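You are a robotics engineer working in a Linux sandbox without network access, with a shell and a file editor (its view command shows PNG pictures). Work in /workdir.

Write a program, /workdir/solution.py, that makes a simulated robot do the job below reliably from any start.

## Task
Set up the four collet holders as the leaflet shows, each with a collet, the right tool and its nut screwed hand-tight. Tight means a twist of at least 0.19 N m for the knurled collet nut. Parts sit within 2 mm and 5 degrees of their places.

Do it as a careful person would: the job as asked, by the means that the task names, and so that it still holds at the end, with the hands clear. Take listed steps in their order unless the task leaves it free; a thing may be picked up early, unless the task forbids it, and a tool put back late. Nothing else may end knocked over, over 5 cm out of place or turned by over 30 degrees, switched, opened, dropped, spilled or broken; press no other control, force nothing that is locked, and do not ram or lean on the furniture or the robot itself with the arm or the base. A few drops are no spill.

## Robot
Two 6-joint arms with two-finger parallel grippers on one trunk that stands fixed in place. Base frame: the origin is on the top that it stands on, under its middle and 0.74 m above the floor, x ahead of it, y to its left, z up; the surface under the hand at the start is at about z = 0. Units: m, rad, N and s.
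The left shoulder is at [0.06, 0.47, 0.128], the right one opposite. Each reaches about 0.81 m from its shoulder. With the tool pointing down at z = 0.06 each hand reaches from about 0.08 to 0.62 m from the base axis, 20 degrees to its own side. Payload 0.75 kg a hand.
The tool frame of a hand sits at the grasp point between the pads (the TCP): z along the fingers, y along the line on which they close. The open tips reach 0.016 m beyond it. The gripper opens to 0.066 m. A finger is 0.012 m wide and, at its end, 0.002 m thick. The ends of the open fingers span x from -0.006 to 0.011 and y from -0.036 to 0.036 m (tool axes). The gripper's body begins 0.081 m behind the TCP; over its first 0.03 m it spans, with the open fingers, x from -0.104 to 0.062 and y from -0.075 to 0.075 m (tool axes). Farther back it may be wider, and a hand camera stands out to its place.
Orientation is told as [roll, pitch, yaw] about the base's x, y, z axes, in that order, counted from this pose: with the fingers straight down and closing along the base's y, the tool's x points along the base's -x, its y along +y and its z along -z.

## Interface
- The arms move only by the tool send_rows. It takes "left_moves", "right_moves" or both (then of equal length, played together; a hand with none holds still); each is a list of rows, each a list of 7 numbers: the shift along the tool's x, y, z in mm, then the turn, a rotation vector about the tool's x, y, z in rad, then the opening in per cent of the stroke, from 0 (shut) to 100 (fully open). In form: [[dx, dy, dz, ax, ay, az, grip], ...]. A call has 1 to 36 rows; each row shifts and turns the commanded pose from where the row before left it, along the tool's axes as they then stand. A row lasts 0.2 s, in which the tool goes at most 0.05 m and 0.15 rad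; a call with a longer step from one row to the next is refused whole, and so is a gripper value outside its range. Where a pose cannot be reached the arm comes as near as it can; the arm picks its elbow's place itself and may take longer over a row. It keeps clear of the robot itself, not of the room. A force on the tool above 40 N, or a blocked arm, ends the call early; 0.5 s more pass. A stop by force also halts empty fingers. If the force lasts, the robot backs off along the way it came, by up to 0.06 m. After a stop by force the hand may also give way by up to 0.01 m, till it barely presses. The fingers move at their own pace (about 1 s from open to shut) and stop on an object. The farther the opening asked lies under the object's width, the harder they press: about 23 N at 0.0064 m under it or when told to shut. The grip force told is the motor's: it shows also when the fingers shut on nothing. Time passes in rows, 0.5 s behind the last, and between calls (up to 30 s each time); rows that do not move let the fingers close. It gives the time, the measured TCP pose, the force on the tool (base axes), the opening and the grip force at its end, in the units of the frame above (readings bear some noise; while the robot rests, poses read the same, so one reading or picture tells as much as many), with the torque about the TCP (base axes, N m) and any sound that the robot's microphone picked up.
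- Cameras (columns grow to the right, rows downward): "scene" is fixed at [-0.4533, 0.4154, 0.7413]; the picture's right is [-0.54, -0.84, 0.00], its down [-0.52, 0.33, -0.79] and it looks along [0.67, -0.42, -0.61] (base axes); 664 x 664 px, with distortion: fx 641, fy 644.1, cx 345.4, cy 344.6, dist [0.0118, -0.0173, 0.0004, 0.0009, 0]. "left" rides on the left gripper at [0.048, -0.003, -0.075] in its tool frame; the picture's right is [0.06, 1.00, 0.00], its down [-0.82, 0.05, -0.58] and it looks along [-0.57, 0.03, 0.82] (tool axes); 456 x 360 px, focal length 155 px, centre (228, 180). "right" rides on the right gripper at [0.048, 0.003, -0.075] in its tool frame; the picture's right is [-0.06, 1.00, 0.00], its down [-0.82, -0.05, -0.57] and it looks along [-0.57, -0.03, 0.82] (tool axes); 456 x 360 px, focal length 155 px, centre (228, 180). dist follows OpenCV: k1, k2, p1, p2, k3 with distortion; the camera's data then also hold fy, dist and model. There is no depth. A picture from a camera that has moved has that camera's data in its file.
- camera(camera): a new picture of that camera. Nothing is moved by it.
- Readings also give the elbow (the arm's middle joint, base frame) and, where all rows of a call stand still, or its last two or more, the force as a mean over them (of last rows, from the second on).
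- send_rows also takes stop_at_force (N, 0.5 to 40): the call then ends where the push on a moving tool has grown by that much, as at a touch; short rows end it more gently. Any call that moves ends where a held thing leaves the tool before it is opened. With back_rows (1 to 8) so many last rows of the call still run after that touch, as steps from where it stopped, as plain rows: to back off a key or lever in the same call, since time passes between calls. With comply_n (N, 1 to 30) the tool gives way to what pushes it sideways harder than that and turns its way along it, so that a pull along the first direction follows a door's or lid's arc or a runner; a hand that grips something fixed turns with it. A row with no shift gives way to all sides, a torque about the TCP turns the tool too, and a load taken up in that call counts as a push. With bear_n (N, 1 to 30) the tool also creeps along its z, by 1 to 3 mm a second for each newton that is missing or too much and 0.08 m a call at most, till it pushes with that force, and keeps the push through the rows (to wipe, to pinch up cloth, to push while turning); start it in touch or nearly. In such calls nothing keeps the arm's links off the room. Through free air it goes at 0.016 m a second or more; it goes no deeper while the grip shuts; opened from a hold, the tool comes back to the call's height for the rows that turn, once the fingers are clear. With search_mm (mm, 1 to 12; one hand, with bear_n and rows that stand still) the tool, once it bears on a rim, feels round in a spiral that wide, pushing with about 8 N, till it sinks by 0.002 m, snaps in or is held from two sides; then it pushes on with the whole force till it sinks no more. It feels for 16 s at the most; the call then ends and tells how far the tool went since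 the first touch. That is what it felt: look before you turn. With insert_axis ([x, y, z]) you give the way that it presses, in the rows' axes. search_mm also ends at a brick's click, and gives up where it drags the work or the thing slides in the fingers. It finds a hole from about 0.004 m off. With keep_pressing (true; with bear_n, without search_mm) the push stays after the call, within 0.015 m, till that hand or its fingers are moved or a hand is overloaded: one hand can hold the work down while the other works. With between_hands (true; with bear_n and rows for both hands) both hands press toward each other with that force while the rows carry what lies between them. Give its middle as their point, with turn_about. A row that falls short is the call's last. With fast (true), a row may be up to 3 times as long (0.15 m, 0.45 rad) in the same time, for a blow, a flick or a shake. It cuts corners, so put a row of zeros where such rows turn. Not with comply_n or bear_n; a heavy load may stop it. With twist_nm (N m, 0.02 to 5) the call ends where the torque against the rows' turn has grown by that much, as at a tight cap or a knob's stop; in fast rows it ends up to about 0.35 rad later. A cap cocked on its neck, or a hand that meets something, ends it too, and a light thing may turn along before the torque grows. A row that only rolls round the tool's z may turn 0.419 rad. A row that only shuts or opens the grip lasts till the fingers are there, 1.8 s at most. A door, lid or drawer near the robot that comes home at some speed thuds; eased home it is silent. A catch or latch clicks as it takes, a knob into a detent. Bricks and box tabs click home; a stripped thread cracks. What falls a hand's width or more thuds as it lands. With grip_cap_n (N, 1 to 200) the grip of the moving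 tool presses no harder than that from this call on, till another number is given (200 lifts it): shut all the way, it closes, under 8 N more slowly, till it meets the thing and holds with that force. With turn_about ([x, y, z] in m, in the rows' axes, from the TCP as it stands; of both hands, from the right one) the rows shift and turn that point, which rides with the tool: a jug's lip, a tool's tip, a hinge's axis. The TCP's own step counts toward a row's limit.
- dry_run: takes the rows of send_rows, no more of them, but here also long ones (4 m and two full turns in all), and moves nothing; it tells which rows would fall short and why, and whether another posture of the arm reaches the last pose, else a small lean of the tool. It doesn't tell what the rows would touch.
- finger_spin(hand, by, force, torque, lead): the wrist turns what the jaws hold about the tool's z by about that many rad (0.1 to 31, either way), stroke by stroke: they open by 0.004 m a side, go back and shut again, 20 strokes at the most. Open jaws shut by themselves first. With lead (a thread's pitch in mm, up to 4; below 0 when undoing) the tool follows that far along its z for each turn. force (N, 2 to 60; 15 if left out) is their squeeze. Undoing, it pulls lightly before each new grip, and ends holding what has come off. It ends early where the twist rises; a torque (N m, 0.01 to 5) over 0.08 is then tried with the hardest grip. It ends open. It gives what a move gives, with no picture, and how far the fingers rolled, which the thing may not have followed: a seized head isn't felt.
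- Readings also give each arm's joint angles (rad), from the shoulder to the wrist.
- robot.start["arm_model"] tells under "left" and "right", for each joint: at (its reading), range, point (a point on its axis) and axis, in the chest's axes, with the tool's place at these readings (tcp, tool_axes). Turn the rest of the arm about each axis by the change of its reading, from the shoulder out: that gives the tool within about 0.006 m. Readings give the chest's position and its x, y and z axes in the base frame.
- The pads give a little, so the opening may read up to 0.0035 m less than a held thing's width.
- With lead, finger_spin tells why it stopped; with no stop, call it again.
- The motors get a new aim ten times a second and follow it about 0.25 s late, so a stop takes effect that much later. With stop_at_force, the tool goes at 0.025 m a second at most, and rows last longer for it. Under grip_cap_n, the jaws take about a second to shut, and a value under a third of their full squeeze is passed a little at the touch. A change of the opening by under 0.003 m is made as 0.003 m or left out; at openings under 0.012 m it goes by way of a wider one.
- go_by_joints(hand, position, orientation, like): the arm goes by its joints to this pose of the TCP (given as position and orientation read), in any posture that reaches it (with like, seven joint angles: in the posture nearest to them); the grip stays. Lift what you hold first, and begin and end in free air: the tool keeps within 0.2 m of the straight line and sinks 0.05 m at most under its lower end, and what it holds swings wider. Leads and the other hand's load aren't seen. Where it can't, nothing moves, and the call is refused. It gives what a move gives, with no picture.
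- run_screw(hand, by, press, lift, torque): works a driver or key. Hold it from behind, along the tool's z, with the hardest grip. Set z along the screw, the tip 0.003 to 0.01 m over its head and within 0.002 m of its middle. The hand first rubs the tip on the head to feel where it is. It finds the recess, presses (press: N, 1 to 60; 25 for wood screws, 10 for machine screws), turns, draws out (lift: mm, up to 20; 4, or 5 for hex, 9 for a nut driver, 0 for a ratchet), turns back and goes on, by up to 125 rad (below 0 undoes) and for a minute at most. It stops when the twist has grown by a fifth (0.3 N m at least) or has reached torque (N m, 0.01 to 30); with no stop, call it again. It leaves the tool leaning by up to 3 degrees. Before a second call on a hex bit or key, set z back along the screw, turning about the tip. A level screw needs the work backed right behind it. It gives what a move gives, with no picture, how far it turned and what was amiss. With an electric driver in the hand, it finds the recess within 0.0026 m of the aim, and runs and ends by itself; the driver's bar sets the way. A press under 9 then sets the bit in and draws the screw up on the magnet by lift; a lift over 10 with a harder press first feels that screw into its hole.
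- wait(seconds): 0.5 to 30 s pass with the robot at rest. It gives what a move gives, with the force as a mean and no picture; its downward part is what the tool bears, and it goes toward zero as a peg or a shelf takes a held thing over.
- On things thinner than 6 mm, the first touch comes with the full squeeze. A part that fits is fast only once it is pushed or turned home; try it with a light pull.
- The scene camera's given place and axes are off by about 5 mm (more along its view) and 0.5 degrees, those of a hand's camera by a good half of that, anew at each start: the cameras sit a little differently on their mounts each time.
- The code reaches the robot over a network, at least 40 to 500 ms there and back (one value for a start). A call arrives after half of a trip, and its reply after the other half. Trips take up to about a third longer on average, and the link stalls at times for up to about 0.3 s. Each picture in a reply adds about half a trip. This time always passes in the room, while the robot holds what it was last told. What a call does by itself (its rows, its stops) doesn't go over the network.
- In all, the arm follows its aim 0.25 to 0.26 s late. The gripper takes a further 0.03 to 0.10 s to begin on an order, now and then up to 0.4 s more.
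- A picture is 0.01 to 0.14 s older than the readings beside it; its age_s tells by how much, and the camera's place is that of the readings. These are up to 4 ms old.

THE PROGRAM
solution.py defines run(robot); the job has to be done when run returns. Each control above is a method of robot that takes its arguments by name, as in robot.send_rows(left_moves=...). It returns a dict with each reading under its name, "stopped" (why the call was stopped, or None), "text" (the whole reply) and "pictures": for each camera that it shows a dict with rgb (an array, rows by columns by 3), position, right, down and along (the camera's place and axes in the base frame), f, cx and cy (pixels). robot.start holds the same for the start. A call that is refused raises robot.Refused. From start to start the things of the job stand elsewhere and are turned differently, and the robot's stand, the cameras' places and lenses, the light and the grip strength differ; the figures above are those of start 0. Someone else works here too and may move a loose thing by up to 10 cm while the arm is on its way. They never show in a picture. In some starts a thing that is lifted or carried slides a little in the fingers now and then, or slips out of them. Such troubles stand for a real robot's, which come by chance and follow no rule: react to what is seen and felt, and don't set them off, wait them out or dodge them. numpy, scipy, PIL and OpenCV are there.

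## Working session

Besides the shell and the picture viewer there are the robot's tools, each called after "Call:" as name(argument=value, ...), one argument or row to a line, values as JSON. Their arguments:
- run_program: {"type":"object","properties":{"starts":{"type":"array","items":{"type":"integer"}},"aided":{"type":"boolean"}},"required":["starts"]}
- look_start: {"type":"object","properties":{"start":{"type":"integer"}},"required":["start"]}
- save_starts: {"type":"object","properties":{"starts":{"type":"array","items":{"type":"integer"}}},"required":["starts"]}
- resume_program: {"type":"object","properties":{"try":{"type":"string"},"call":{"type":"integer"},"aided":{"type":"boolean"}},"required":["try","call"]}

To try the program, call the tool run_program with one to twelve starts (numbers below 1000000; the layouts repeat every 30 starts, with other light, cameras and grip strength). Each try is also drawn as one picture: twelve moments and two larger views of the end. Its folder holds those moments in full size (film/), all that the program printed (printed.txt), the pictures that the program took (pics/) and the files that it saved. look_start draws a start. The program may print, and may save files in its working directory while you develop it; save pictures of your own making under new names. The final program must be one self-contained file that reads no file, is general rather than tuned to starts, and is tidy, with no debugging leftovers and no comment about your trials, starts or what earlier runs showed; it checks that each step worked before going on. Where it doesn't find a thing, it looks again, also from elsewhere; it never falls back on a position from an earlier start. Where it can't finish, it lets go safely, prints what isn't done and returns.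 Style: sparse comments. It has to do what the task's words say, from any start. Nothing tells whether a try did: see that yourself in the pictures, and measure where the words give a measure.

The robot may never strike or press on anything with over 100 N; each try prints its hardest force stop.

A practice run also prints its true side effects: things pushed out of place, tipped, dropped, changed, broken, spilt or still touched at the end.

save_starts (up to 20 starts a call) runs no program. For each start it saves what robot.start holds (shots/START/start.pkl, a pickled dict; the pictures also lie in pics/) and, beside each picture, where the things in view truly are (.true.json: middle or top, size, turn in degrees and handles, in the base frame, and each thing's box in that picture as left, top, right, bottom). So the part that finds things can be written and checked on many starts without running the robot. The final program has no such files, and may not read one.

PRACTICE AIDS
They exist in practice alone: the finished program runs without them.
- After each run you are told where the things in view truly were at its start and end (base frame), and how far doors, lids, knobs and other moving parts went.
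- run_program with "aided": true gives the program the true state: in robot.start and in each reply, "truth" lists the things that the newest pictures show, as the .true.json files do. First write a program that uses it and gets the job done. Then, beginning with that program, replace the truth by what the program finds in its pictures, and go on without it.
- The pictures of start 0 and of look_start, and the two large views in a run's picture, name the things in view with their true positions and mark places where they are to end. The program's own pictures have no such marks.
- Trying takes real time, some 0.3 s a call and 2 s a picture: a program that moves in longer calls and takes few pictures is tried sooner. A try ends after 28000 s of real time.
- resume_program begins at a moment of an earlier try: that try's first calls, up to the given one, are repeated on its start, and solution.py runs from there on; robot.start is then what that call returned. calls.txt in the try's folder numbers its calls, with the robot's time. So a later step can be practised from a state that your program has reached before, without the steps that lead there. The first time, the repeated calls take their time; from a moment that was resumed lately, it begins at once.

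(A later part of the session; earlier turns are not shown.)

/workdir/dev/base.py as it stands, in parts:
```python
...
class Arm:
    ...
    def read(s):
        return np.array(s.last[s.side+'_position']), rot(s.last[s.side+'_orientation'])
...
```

```bash
cd /workdir && cat dev/p4.py
```

```text
from p3 import *  #DEV


# ---------------------------------------------------------------- the bench

class Part:
    def __init__(self, kind, pose):
        self.kind, self.pose = kind, pose

    def points(self):
        return self.pose.out(column(self.kind.radius, 0, self.kind.height))


def fit_frame(picture, outline, frame, prior, tries=3):
    """Fits a level thing's place, and its yaw if the prior has a fourth number; gives the frame and the fit."""
    def moved(x):
        return frame.moved(np.r_[x[:3], 0, 0, x[3:].sum()])

    def model(x):
        seen = picture.pose.inverse() @ moved(x)
        return outline(seen.inverse().p), seen

    fit = Fit(picture, model, prior, tries)
    trace("frame", picture, fit)  #DEV
    return moved(fit.x), fit


class Bench:
    """What stands where."""

    def __init__(self, calibration):
        self.calibration = calibration
        self.leaflet, self.blocks, self.parts = None, {}, []
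        self.loads = [[] for _ in range(4)]

    def holder(self, index):
        return self.calibration.rack().out(holder_place(index))

    def cylinders(self):
        return [[(kind.radius + MM, kind.seat, kind.seat + kind.height) for kind in load] for load in self.loads]

    def points(self, skip=None):
        """Points on everything that a hand has to keep clear of."""
        def slab(frame, half_x, half_y, height):
            return frame.out(sheet([-half_x, -half_y, height], [2 * half_x, 0, 0], [0, 2 * half_y, 0]))

        clouds = [column(0.045, 0, 0.045), slab(self.calibration.rack(), *RACK)]
        for index, load in enumerate(self.cylinders()):
            shapes = [(FLANGE_R, RACK[2], FLANGE_Z), (NOSE_R, FLANGE_Z, NOSE_Z), *load]
            clouds += [self.holder(index) + column(*shape) for shape in shapes]
        clouds += [slab(frame, BLOCK_HALF, BLOCK_HALF, height) for height, frame in self.blocks.items()]
        clouds += [part.points() for part in self.parts if part is not skip]
        if self.leaflet:
            clouds.append(self.leaflet.out(sheet([0, -LEAFLET_HALF, 0], [0, 2 * LEAFLET_HALF, 0], LEAFLET_TOP)))
        return np.vstack(clouds)

    def on_block(self, height, place):
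        return height in self.blocks and abs(self.blocks[height].into(place)[:2]).max() < BLOCK_HALF

    def is_open(self, place):
        """Whether a collet or nut can stand at a place."""
        behind, along, _ = self.leaflet.into(place) if self.leaflet else (-1, 0, 0)
        return not ((abs(self.calibration.rack().into(place)[:2]) < np.add(RACK[:2], 0.008)).all()
                    or (behind > -0.005 and abs(along) < LEAFLET_HALF + 0.01) or self.on_block(TOOL_BLOCK, place)
                    or norm(place[:2]) < 0.06 or norm(abs(place[:2]) - [0.06, 0.47]) < 0.105)

    def note_parts(self, pictures):
        """Adds the collets and nuts that the pictures show."""
        for kind, z in ((NUT, 0.012), (COLLET, 0.034)):
            seen = [(steepness, place, picture) for picture in pictures for place, _ in spots(picture, kind, z)
                    for steepness in [unit(picture.pose.p - place)[2]] if steepness > 0.55]
            for _, place, picture in sorted(seen, key=lambda sighting: -sighting[0]):
                if self.is_open(place) and all(norm((place - part.pose.p)[:2]) > kind.radius + part.kind.radius
                                               for part in self.parts):
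                    floor = 0.010 if self.on_block(COLLET_BLOCK, place) else 0.0
                    frame, fit = fit_frame(picture, lambda eye: part_outline(kind, eye),
                                           standing(*place[:2], z=floor), [4 * MM, 4 * MM, MM])
                    if fit.score > 0.58 and fit.seen > 20:
                        self.parts.append(Part(kind, frame))
                        say("noted", self, kind, self.parts[-1].pose.p)  #DEV

    def fit_block(self, picture, height, frame, spread):
        frame, fit = fit_frame(picture, lambda eye: block_outline(height, eye), frame,
                               [spread, spread, 3 * MM, 10 * spread])
        return frame, fit.score * min(1, fit.seen / 40)

    def note_blocks(self, pictures):
        """Finds the blocks; the one with the tools lies to the right of the rack."""
        for frame in guess_blocks(pictures):
            height = TOOL_BLOCK if self.calibration.rack().into(frame.p)[1] < 0 else COLLET_BLOCK
            self.blocks[height] = frame
            log("block", height, frame.p * 1000, bearing(frame.R[:, 0]) / DEG)  #DEV

    def note_tools(self, pictures):
        """Tells the tools in the block apart by their colours."""
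        block = self.blocks[TOOL_BLOCK]
        holes = block.out(BLOCK_HOLES) + 0.007 * UP
        colours = [tip_colour(pictures, level(hole)) for hole in holes]
        if min(map(len, colours)) == 0:
            return
        colours = [np.median(colour, 0) for colour in colours]
        for hole, colour in zip(holes, colours):  #DEV
            T = [t for t in CTX["robot"].truth or [] if t["name"] in ("spot drill", "twist drill", "countersink", "reamer")]  #DEV
            log("COLOUR", T and min(T, key=lambda t: norm((t["centre"] - hole)[:2]))["name"], colour)  #DEV
        kinds = [kind for kind, load in zip(TOOLS, self.loads) if kind not in load]
        order = min(permutations(range(4), len(kinds)), key=lambda order: sum(
            norm(np.log(colours[hole] / kind.colour)) for hole, kind in zip(order, kinds)))
        self.parts = [part for part in self.parts if part.kind not in TOOLS]
        self.parts += [Part(kind, Pose(holes[hole], np.eye(3))) for hole, kind in zip(order, kinds)]
        for part in self.parts[-len(kinds):]:  #DEV
            say("noted", self, part.kind, part.pose.p)  #DEV

    def locate(self, picture, part, spread):
        """Corrects a part's place from a close picture; tells whether it is there."""
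        if part.kind in TOOLS:
            old = self.blocks[TOOL_BLOCK]
            new, score = self.fit_block(picture, TOOL_BLOCK, old, spread)
            if score < 0.4:
                return False
            for other in self.parts:
                if other.kind in TOOLS and self.on_block(TOOL_BLOCK, other.pose.p):
                    other.pose = Pose(new.out(old.into(other.pose.p)), other.pose.R)
            self.blocks[TOOL_BLOCK] = new
            return True
        frame, fit = fit_frame(picture, lambda eye: part_outline(part.kind, eye), part.pose,
                               [spread, spread, min(spread, 3 * MM)])
        if fit.score < 0.45 or fit.seen < 15:
            return False
        part.pose = frame
        return True


# ---------------------------------------------------------------- the job

LEANS = np.array([0, 10, -10, 20, -20, 30, -30, 38, 45, 52]) * DEG
SPINS = np.arange(24) * 15 * DEG


def hold_on(kind, lean):
    """A part's pose in the hand that holds it."""
    R = attitude(0, lean)
    pad = PAD * [0.5, 1, 1] if kind is NUT else PAD
    return Pose(kind.hold * UP - R @ pad, R).inverse()


def opening_for(kind):
    return 2 * kind.radius + (0.016 if kind is NUT else 0.02)


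class Job:
    def __init__(self, robot):
        self.calibration = Calibration()
        self.bench = Bench(self.calibration)
        self.arms = [Arm(robot, side, self.calibration) for side in ("left", "right")]

    # ---- getting about

    def gap(self, arm, hand, points):
        points = points[norm(points - hand.p, axis=1) < 0.28]
        if not len(points):
            return min(0.1, hand.p[2] - TIP)
        gap = min(hand_gap(hand, arm.opening or arm.width, points), 2 * (hand.p[2] - TIP))
        if arm.part:
            kind, frame = arm.part.kind, hand @ arm.held
            local = frame.into(points)
            local[:, 2] -= np.clip(local[:, 2], 0, kind.height)
            sideways = np.maximum(norm(local[:, :2], axis=1) - kind.radius, 0)
            gap = min(gap, 2 * np.hypot(sideways, local[:, 2]).min(), 2 * frame.p[2])
        return gap

    def route(self, arm, goal, skip=None):
        """Poses up, across and down to a goal that keep clear of everything, or None."""
        start, points = arm.pose, self.bench.points(skip)
        a, b = arm.polar(start), arm.polar(goal)
        shares = np.linspace(0, 1, int((abs(b - a) / [0.06, 0.03, 1, 0.1, 0.1, 0.1]).max()) + 3)
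        options = []
        for rise, pull in product((0, 0.03, 0.06, 0.1, 0.15), (0, 0.05, 0.12, -0.08)):
            across = []
            for share in shares:
                way = a + (b - a) * share
                way[1] = max(way[1] - pull * np.sin(np.pi * share), min(way[1], 0.24))
                way[2] = max(a[2], b[2]) + rise
                pose = arm.from_polar(*way)
                across.append(pose.shifted(min(0, arm.headroom(pose)) * UP))
            corners = [start, *across, goal]
            gap = min(self.gap(arm, pose, points) for pose in across)
            if gap > 0.008:
                options.append((gap, [pose for p, q in zip(corners, corners[1:]) for pose in
                                      straight(p, q) + [q] * (q is across[0] or q is across[-1])]))
                if gap > 0.035 and arm.can_follow(options[-1][1]):
                    return options[-1][1]
        tight = sorted((option for option in options if option[0] <= 0.035), key=lambda option: -option[0])
        return next((poses for _, poses in tight[:4] if arm.can_follow(poses)), None)

    def make_way(self, arm):
        for other in self.arms:
            if other is not arm:
                self.park(other)

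    def travel(self, arm, goal, skip=None):
        self.make_way(arm)
        poses = self.route(arm, goal, skip)
        if poses is None:
            raise Trouble("there is no clear way")
        arm.follow(poses)

    def park(self, arm):
        goal = Pose([0.30, 0.47 * arm.sign, 0.28], attitude(0))
        if norm(arm.pose.p - goal.p) > 0.05:
            arm.follow(self.route(arm, goal) or straight(arm.pose, goal))

    def view(self, arm, x, y, z, yaw=0.0, lean=0.0):
        """A picture from a place, or None where the hand cannot go there."""
        try:
            goal, arm.opening = Pose([x, y, z], attitude(yaw, lean)), STROKE
            while arm.headroom(goal) < 0.01:
                goal = goal.shifted(0.01 * unit(level(arm.shoulder - goal.p)))
            self.travel(arm, goal)
        except Trouble as trouble:
            log("no view", x, y, z, trouble)  #DEV
            return None
        return arm.look()

    # ---- looking round

    def calibrate(self, arm):
        """Finds the rack and learns the arm's errors from it."""
        bench, side = self.bench, arm.sign
        for x, y, yaw in ((0.28, 0.10, 0), (0.24, 0.04, 0.3), (0.34, 0.06, -0.3), (0.28, 0.16, -1.5), (0.2, 0.1, 0)):
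            picture = self.view(arm, x, y * side, 0.3, yaw * side)
            if picture and arm.find_rack(picture, bench.cylinders()):
                break
        else:
            raise Trouble("the rack was not found")
        pictures = [picture]
        for x, y, z, yaw in ((0, 0.06, 0.17, -0.6), (0.02, 0.10, 0.17, 0.5), (-0.02, 0.2, 0.24, -1.4)):
            picture = self.view(arm, *self.calibration.rack().out(np.array([x, y * side, z])), yaw * side)
            if picture:
                arm.sight_rack(picture, bench.cylinders())
                pictures.append(picture)
        return pictures

    def look_over(self, arm):
        views = ((0.30, 0.12, 0.27, 0, 0.4), (0.24, 0.02, 0.25, -1.57, 0), (0.24, 0.18, 0.25, -1.57, 0),
                 (0.26, 0.35, 0.25, -1.57, 0))
        pictures = [self.view(arm, x, y * arm.sign, z, yaw * arm.sign, lean) for x, y, z, yaw, lean in views]
        return [picture for picture in pictures if picture]

    def survey(self, first=False):
        bench, pictures = self.bench, []
        for arm in self.arms:
            pictures += (self.calibrate(arm) if first else []) + self.look_over(arm)
        for picture in pictures:
            picture.arm.place(picture)
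        bench.leaflet = guess_leaflet(pictures) or bench.leaflet
        log("leaflet", bench.leaflet and (bench.leaflet.p * 1000, bearing(bench.leaflet.R[:, 0]) / DEG), "rack", self.calibration.x[:3] * 1000)  #DEV
        bench.parts = []
        bench.note_blocks(pictures)
        bench.note_parts(pictures)
        if TOOL_BLOCK in bench.blocks:
            self.study_tools()

    def study_tools(self):
        bench, arm, pictures = self.bench, self.arms[1], []
        for yaw in (0.0, 1.0):
            block = bench.blocks[TOOL_BLOCK]
            picture = self.view(arm, *level(block.p + 0.03 * heading(yaw), 0.16), yaw)
            if picture:
                frame, score = bench.fit_block(picture, TOOL_BLOCK, block, 8 * MM)
                if score > 0.4:
                    bench.blocks[TOOL_BLOCK] = frame
                    pictures.append(picture)
        if pictures:
            bench.note_tools(pictures)

    # ---- choosing grips

    def best_hand(self, arm, place, held, opening, rise, margin, skip=None):
        """The clearest hand pose, at any turn about the vertical, that has the held part at a place."""
        points, rated = self.bench.points(skip), []
        points = points[norm(points - place, axis=1) < 0.33]
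        for spin in SPINS:
            hand = standing(*place[:2], spin, place[2]) @ held.inverse()
            yaw = arm.polar(hand)[3]
            if abs(yaw) < 2.8 and arm.headroom(hand) > rise:
                gap = min(hand_gap(hand.shifted(z * UP), opening, points) for z in (0, 0.02, 0.05))
                if gap > margin:
                    across = abs(np.cos(bearing(hand.R[:, 1]) - bearing(self.calibration.rack().R[:, 1])))
                    rated.append((min(gap, 0.025) - 0.003 * abs(yaw) + 0.012 * across * (skip is None), hand))
        rated.sort(key=lambda option: -option[0])
        if rated:
            self.make_way(arm)
        return next((hand for _, hand in rated[:10] if arm.can_reach(hand, rise)), None)

    def seat_hand(self, arm, index, kind, held, margin):
        place = level(self.bench.holder(index), kind.seat + 4 * MM)
        rise = self.rim(index) + 0.008 - place[2]
        return self.best_hand(arm, place, held, opening_for(kind), rise, margin)

    def rim(self, index):
        """The height of what stands highest on a holder."""
        return max([NOSE_Z] + [kind.seat + kind.height for kind in self.bench.loads[index]])

    def plan(self, kind, index):
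        """An arm, a part, a hold on it and the hand's pose for that, such that it can also be put in."""
        waiting = [i for i in range(4) if kind not in self.bench.loads[i]]
        towards = 1 if index == min(waiting) else -1
        parts = sorted((part for part in self.bench.parts if part.kind is kind), key=lambda part: -towards * part.pose.p[1])
        arms = sorted(self.arms, key=lambda arm: norm(arm.shoulder - self.bench.holder(index)))
        seats = {}
        for part, margin, lean, arm in product(parts, (0.012, 0.005), LEANS, arms):
            held = hold_on(kind, lean)
            if (arm, lean, margin) not in seats:
                seats[arm, lean, margin] = self.seat_hand(arm, index, kind, held, margin)
            if seats[arm, lean, margin]:
                hand = self.best_hand(arm, part.pose.p, held, opening_for(kind), 0.07, margin, part)
                if hand:
                    log("PLAN", kind.name, index, arm.side, "lean %.0f margin %.0f" % (lean / DEG, margin * 1000), "at", part.pose.p * 1000, "yaw %.0f" % (arm.polar(hand)[3] / DEG))  #DEV
                    return arm, part, held, hand
        raise Trouble(f"no {kind.name} was found within reach")

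    # ---- handling

    def check_hold(self, arm, picture, spread=3 * MM):
        """Measures whether the part has slid in the fingers."""
        kind, held = arm.part.kind, arm.held

        def moved(x):
            return held.moved(np.array([x[0], 0.1 * x[1], x[2], 0, x[3], 0]), PAD)

        def model(x):
            seen = arm.mount.inverse() @ moved(x)
            return part_outline(kind, seen.inverse().p), seen

        fit = Fit(picture, model, [spread / 2, spread, spread, 12 * spread])
        trace("hold", picture, fit)  #DEV
        log("HOLD", kind.name, "foot moved", (moved(fit.x).p - held.p) * 1000, "score %.2f" % fit.score)  #DEV
        if fit.score > 0.5 and norm(moved(fit.x).p - held.p) > 3 * MM:
            arm.held = moved(fit.x)
        say("hold", self, kind, (arm.pose @ arm.held).p)  #DEV

    def pick(self, arm, part, held, hand):
        bench, kind = self.bench, part.kind

        def grasp(rise):
            return Pose(part.pose.p + rise * UP - hand.R @ held.p, hand.R)

        def locate(spread):
            if not bench.locate(arm.look(), part, spread):
                bench.parts.remove(part)
                raise Trouble(f"the {kind.name} is not where it was")
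            say("located", self, kind, part.pose.p)  #DEV

        clear = kind.height - kind.hold + 0.014
        arm.opening = opening_for(kind)
        self.travel(arm, grasp(clear + min(0.035, arm.headroom(hand) - clear)), part)
        locate(8 * MM)
        arm.settle(grasp(clear), 2 * MM)
        arm.move(grasp(0), 0.01)
        locate(3 * MM)
        arm.settle(grasp(0))
        arm.grip(0)
        if abs(arm.width - 2 * kind.radius + MM) > 3 * MM:
            raise Trouble(f"the {kind.name} was missed")
        bench.locate(arm.look(), part, 1.5 * MM)
        bench.parts.remove(part)
        spot = arm.pose.into(part.pose.p + kind.hold * UP) * [1, 0, 1]
        arm.part, arm.held = part, Pose(spot - kind.hold * held.R[:, 2], held.R)
        log("held", (arm.held.p - held.p) * 1000, "y", arm.pose.into(part.pose.p + kind.hold * UP)[1] * 1000)  #DEV
        say("gripped", self, kind, (arm.pose @ arm.held).p)  #DEV
        arm.follow([arm.pose.shifted(z * UP) for z in (0.005, 0.012, 0.02, 0.03, 0.045)])
        self.check_hold(arm, arm.look())  #DEV

    def sight(self, arm, picture):
        if arm.part:
            kind = arm.part.kind
            picture.cover((arm.mount.inverse() @ arm.held).out(column(kind.radius + 1.5 * MM, 0, kind.height)))
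        if not arm.sight_rack(picture, self.bench.cylinders()):
            log("RACK NOT SEEN")  #DEV

    def lower(self, arm, over, mouth, end):
        """Lowers the held part till it is at the end or stands on something; gives its foot's height."""
        z, push = (arm.pose @ arm.held).p[2], 0.0
        while z > end + 1.5 * MM and push < 0.01:
            step = min(z - end, 0.003 if abs(z - mouth - MM) < 0.007 else np.clip(z - mouth - 0.005, 0.008, 0.012))
            if z > mouth + MM:
                (arm.nudge if step < 0.004 else arm.move)(over(z - step))
            elif step < 0.004:
                arm.nudge(arm.pose.shifted(-step * UP))
            else:
                arm.move(arm.pose.shifted(-step * UP), 0.004)
            before, z = z, (arm.pose @ arm.held).p[2]
            push = max(0.0, push + step - (before - z))
            log("   lower z %.1f push %.1f" % (z * 1000, push * 1000), "off", -arm.miss(over(z))[:2] * 1000, "tilt", arm.miss(over(z))[3:5] / DEG)  #DEV
        return z

    def insert(self, arm, index):
        bench, kind = self.bench, arm.part.kind
        hand = self.seat_hand(arm, index, kind, arm.held, 0.004)
        if hand is None:
            raise Trouble(f"T{index + 1} cannot be reached")
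        aside = np.zeros(3)

        def over(z):
            R = Rotation.align_vectors([UP], [hand.R @ arm.held.R[:, 2]])[0].as_matrix() @ hand.R
            return Pose(level(bench.holder(index), z) + aside - R @ arm.held.p, R)

        rim = self.rim(index)
        mouth = NOSE_Z + 0.003 if kind is NUT else rim
        end = kind.seat + (0.005 if kind is NUT else 0.002)
        self.travel(arm, over(rim + min(0.022, arm.headroom(over(rim)))))
        picture = arm.look()
        self.check_hold(arm, picture)
        self.sight(arm, picture)
        ahead, across = hand.R[:, 1][[1, 0, 2]] * [-1, 1, 0], level(hand.R[:, 1])
        for x, y in ((0, 0), (2, 0), (-2, 0), (0, 2), (0, -2), (4, 0), (-4, 0)):
            aside = (x * ahead + y * across) * MM
            arm.settle(over(rim + 0.007), 1.5 * MM)
            self.sight(arm, arm.look())
            arm.settle(over(rim + 0.006))
            say("over", self, kind, level(bench.holder(index), (arm.pose @ arm.held).p[2]))  #DEV
            z = self.lower(arm, over, mouth, end)
            if z < (mouth + end) / 2 + MM:
                break
            log("BLOCKED at", z)  #DEV
            arm.move(arm.pose.shifted((rim + 0.007 - z) * UP), 0.005)
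        else:
            raise Trouble(f"the {kind.name} does not go into T{index + 1}")
        self.sight(arm, arm.look()); aside = np.zeros(3); e = arm.miss(over(z))[:3]  #DEV
        log("ERR", kind.name, arm.side, "lean %.0f" % (np.arccos(-hand.R[2, 2]) / DEG), np.array([e @ ahead, e @ across]) * 1000, "tilt", np.array([arm.miss(over(z))[3:] @ ahead, arm.miss(over(z))[3:] @ across]) / DEG)  #DEV
        say("down", self, kind, level(bench.holder(index), z))  #DEV
        arm.part = None
        arm.grip(opening_for(kind))
        arm.rise(0.02)
        bench.loads[index].append(kind)
        picture = arm.look()
        self.sight(arm, picture)
        if kind not in TOOLS:
            frame, fit = fit_frame(picture, lambda eye: part_outline(kind, eye), standing(*bench.holder(index)[:2], z=kind.seat), [MM, MM, 4 * MM])
            log("SEATFIT", kind.name, fit.x * 1000, "%.2f" % fit.score)  #DEV
        say("SEATED", self, kind, level(bench.holder(index), kind.seat))  #DEV

    def tighten(self, index):
        bench, held = self.bench, hold_on(NUT, 0)
        arm = min(self.arms, key=lambda arm: norm(arm.shoulder - bench.holder(index)))
        radial = bearing(bench.holder(index) - arm.shoulder)

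        def hand(yaw, z):
            return standing(*bench.holder(index)[:2], radial + yaw, z) @ held.inverse()

        arm.opening = opening = 2 * NUT.radius + 0.01
        z = NUT.seat + 0.0045
        if norm(arm.pose.p - hand(0, z).p) > 0.04 or arm.pose.R[2, 2] > -0.99:
            self.travel(arm, hand(-radial, z + 0.02))
            self.sight(arm, arm.look())
        arm.settle(hand(arm.polar(arm.pose)[3], z), 1.5 * MM)
        turned, tight = 0.0, False
        while turned < 36:
            arm.roll(arm.q[5] - 2.8)
            arm.settle(hand(arm.polar(arm.pose)[3], z), 1.2 * MM)
            arm.grip(0)
            peak = 0
            for _ in range(5 * tight):
                arm.roll(0.05)
                peak = max(peak, arm.twist)
            if peak > 0.28:
                break
            tight = False
            while arm.q[5] > -2.5 and not tight:
                angle = min(np.clip(17.5 - turned, 0.4, 2.0), arm.q[5] + 2.85)
                arm.roll(angle, 0.3 * MM * angle)
                turned, tight = turned + angle, arm.twist > 0.22
            log("STROKE turned %.1f" % turned, "twist", arm.twist, "tight", tight)  #DEV
            arm.grip(opening)
            z = NUT.seat + max(0, 0.0045 - turned * 0.24 * MM)
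        arm.grip(opening)
        log("TIGHT turned %.1f" % turned, "peak", peak)  #DEV
        arm.rise(0.03)
        say("tight", self, NUT, level(bench.holder(index), NUT.seat))  #DEV

    def mount(self, kind, index):
        for attempt in range(3):
            arm = None
            try:
                arm, part, held, hand = self.plan(kind, index)
                self.pick(arm, part, held, hand)
                self.insert(arm, index)
                return
            except Trouble as trouble:
                log("TROUBLE", kind.name, index, trouble)  #DEV
                print("TROUBLE", kind.name, index, trouble)  #DEV
                if arm:
                    arm.look()
                    if arm.part:
                        say("trouble", self, kind, np.zeros(3))  #DEV
                        if arm.width < kind.radius:  #DEV
                            arm.part = None; self.survey()  #DEV
                        raise
                    arm.grip(opening_for(kind))
                    arm.rise(0.05)
                self.survey()
        raise Trouble(f"T{index + 1} has no {kind.name}")

    def run(self):
        self.survey(first=True)
        for index in (3, 2, 1, 0):
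            self.mount(COLLET, index)
        for index in range(4):
            self.mount(TOOLS[index], index)
        for index in range(4):
            self.mount(NUT, index)
            self.tighten(index)
        for arm in self.arms:
            self.park(arm)


def run(robot):
    Job(robot).run()
```

```bash
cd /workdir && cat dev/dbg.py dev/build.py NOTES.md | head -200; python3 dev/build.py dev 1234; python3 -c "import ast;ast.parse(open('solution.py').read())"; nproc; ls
```

```text
RUN = globals().get('run')
import pickle, json, time as _time
np.set_printoptions(suppress=True, precision=2, linewidth=220)
LOGF = open('log.txt', 'w')
PICS = []; MOVES = []
CTX = {}
def log(*a):
    print(*a, file=LOGF); LOGF.flush()
def draw(pic, outs, f=2):
    im = cv2.resize(np.clip(pic.colour*[200,160,115],0,255)[...,::-1].astype(np.uint8)*1, None, fx=f, fy=f, interpolation=cv2.INTER_CUBIC)
    for o, fr in outs:
        uv, n = pic.trace(o, fr)
        for (a, b), k in zip(uv, o[:, 6]):
            if k > 0 and abs(a) < 2000 and abs(b) < 2000:
                cv2.circle(im, (int(((a+.5)*f-.5)*16), int(((b+.5)*f-.5)*16)), 12, (0, 0, 255), -1, cv2.LINE_AA, 4)
    return im
def trace(tag, pic, fit):
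    log('  fit', tag, 'pic', CTX.get('n'), 'score %.2f seen %d' % (fit.score, fit.seen), 'x', fit.x*1000, 'sd', fit.spread()*1000)
    pic.__dict__.setdefault('outs', []).append(fit.model(fit.x))
    cv2.imwrite('f%03d.jpg' % CTX.get('n', 0), draw(pic, pic.outs)[:480], [cv2.IMWRITE_JPEG_QUALITY, 88])
class Spy:
    def __init__(s, robot):
        s.r = robot; s.start = robot.start; s.Refused = robot.Refused; s.truth = robot.start.get('truth'); s.n = 0; CTX['robot'] = s
    def __getattr__(s, name):
        def call(**kw):
            r = getattr(s.r, name)(**kw); s.n += 1
            if r.get('truth'): s.truth = r['truth']
            if name == 'camera': CTX['n'] = s.n; s.data = r['pictures'][kw['camera']]
            elif name != 'dry_run':
                side = kw.get('hand') or ('left' if 'left_moves' in kw else 'right')
                opts = {k: v for k, v in kw.items() if 'moves' not in k}
                log('  #%d' % s.n, name, side[0], len(kw.get(side+'_moves', [])), opts or '', 't', r['time_s'], 'p', np.array(r[side+'_position'])*1000, 'F', r[side+'_ft_force'], 'w', r[side+'_gripper_width'], r[side+'_grasp_force'], r['stopped'] or '', 'tw', r[side+'_wrist_torque'][2], {k: v for k, v in r.items() if not k.startswith(('left', 'right', 'chest', 'text', 'pictures', 'truth', 'time_s', 'stopped'))} or '')
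            return r
        return call
def truths(name):
    return [t for t in CTX['robot'].truth if name in t['name'] and (name == t['name'] or 'block' not in t['name'])]
def keep(arm, pic, tag='', **kw):
    PICS.append(dict(tag=tag, n=CTX['n'], side=arm.side, rgb=CTX['robot'].data['rgb'], f=pic.f, cx=pic.centre[0]+.5, cy=pic.centre[1]+.5, width=pic.width, pose=(pic.pose.p, pic.pose.R), mount=(arm.mount.p, arm.mount.R), rack=arm.calibration.x[:3].copy(), truth=CTX['robot'].truth, held=arm.part and (arm.part.kind.name, arm.held.p, arm.held.R), **kw))
def dump(): pickle.dump(PICS, open('pics.pkl', 'wb')); pickle.dump(MOVES, open('moves.pkl', 'wb'))
def say(tag, job, kind, near):
    if not CTX['robot'].truth: return log(tag)
    name = {'collet': 'collet', 'nut': 'knurled collet nut'}.get(kind.name, kind.name.split(' ', 1)[-1])
    T = truths(name); x = job.calibration.x
    off = level([.1855 + .05*round((x[0]-.1855)/.05) - x[0], .05*round(x[1]/.05) - x[1]])
    if not T: return log('TRUTH', tag, name, 'not shown')
    t = min(T, key=lambda t: norm(np.array(t['centre']) - near - kind.height/2*UP))
    log('TRUTH', tag, name, 'centre-mine', (np.array(t['centre']) - off - near - kind.height/2*UP)*1000, 'tilt', t['tilt'], 'z', t['foot_top_z'], 'at', t['centre'])
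def run(robot):
    robot = Spy(robot); t0 = _time.process_time()
    try:
        (globals().get('experiment') or RUN)(robot)
    except Exception:
        import traceback; log(traceback.format_exc()); print(traceback.format_exc().splitlines()[-1])
    finally:
        log('END cpu %.0f' % (_time.process_time() - t0)); dump()
import sys,re
# usage: build.py final | build.py dev [extra files]
mode=sys.argv[1]
import glob
parts=sorted(glob.glob('/workdir/dev/p[0-9].py'))
if len(sys.argv)>2: parts=[f'/workdir/dev/p{k}.py' for k in sys.argv[2]]
s=''
for p in parts:
    for l in open(p):
        if '#DEV' in l and (mode=='final' or l.startswith('from p')): continue
        s+=l
if mode!='final':
    s+='\n\n'+open('/workdir/dev/dbg.py').read()
    for f in sys.argv[3:]: s+='\n\n'+open('/workdir/dev/'+f).read()
s=re.sub(r'\n{4,}','\n\n\n',s)
open('/workdir/solution.py','w').write(s)
compile(s,'solution.py','exec');print(len(s.splitlines()),'lines')
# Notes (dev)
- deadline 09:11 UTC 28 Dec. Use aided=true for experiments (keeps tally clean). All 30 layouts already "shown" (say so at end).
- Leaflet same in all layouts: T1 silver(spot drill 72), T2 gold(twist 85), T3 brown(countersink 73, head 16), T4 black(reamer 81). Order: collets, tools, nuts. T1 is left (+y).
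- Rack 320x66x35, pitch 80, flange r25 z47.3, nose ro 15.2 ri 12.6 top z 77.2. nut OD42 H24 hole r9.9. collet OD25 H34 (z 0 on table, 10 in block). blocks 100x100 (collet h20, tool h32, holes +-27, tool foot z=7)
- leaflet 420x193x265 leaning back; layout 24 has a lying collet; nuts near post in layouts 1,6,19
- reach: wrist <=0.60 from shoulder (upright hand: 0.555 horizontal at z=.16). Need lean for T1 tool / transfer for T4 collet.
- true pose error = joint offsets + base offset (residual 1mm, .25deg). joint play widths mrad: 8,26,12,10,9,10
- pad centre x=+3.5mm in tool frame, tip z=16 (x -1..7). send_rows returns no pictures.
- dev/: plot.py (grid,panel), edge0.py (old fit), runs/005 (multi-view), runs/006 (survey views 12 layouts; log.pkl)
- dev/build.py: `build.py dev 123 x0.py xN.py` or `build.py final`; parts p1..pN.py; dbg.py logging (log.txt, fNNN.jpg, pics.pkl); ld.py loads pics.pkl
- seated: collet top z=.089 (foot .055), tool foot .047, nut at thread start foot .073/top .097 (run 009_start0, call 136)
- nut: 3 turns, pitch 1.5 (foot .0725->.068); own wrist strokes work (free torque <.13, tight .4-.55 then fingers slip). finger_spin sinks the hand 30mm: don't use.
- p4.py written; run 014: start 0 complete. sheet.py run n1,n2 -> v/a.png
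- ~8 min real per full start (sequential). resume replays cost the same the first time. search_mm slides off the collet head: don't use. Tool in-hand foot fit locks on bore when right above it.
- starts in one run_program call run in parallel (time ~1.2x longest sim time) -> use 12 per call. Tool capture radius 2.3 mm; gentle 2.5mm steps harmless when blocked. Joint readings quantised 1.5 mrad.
1408 lines
2
NOTES.md
dev
pics
runs
shots
solution.py
start0
v
```

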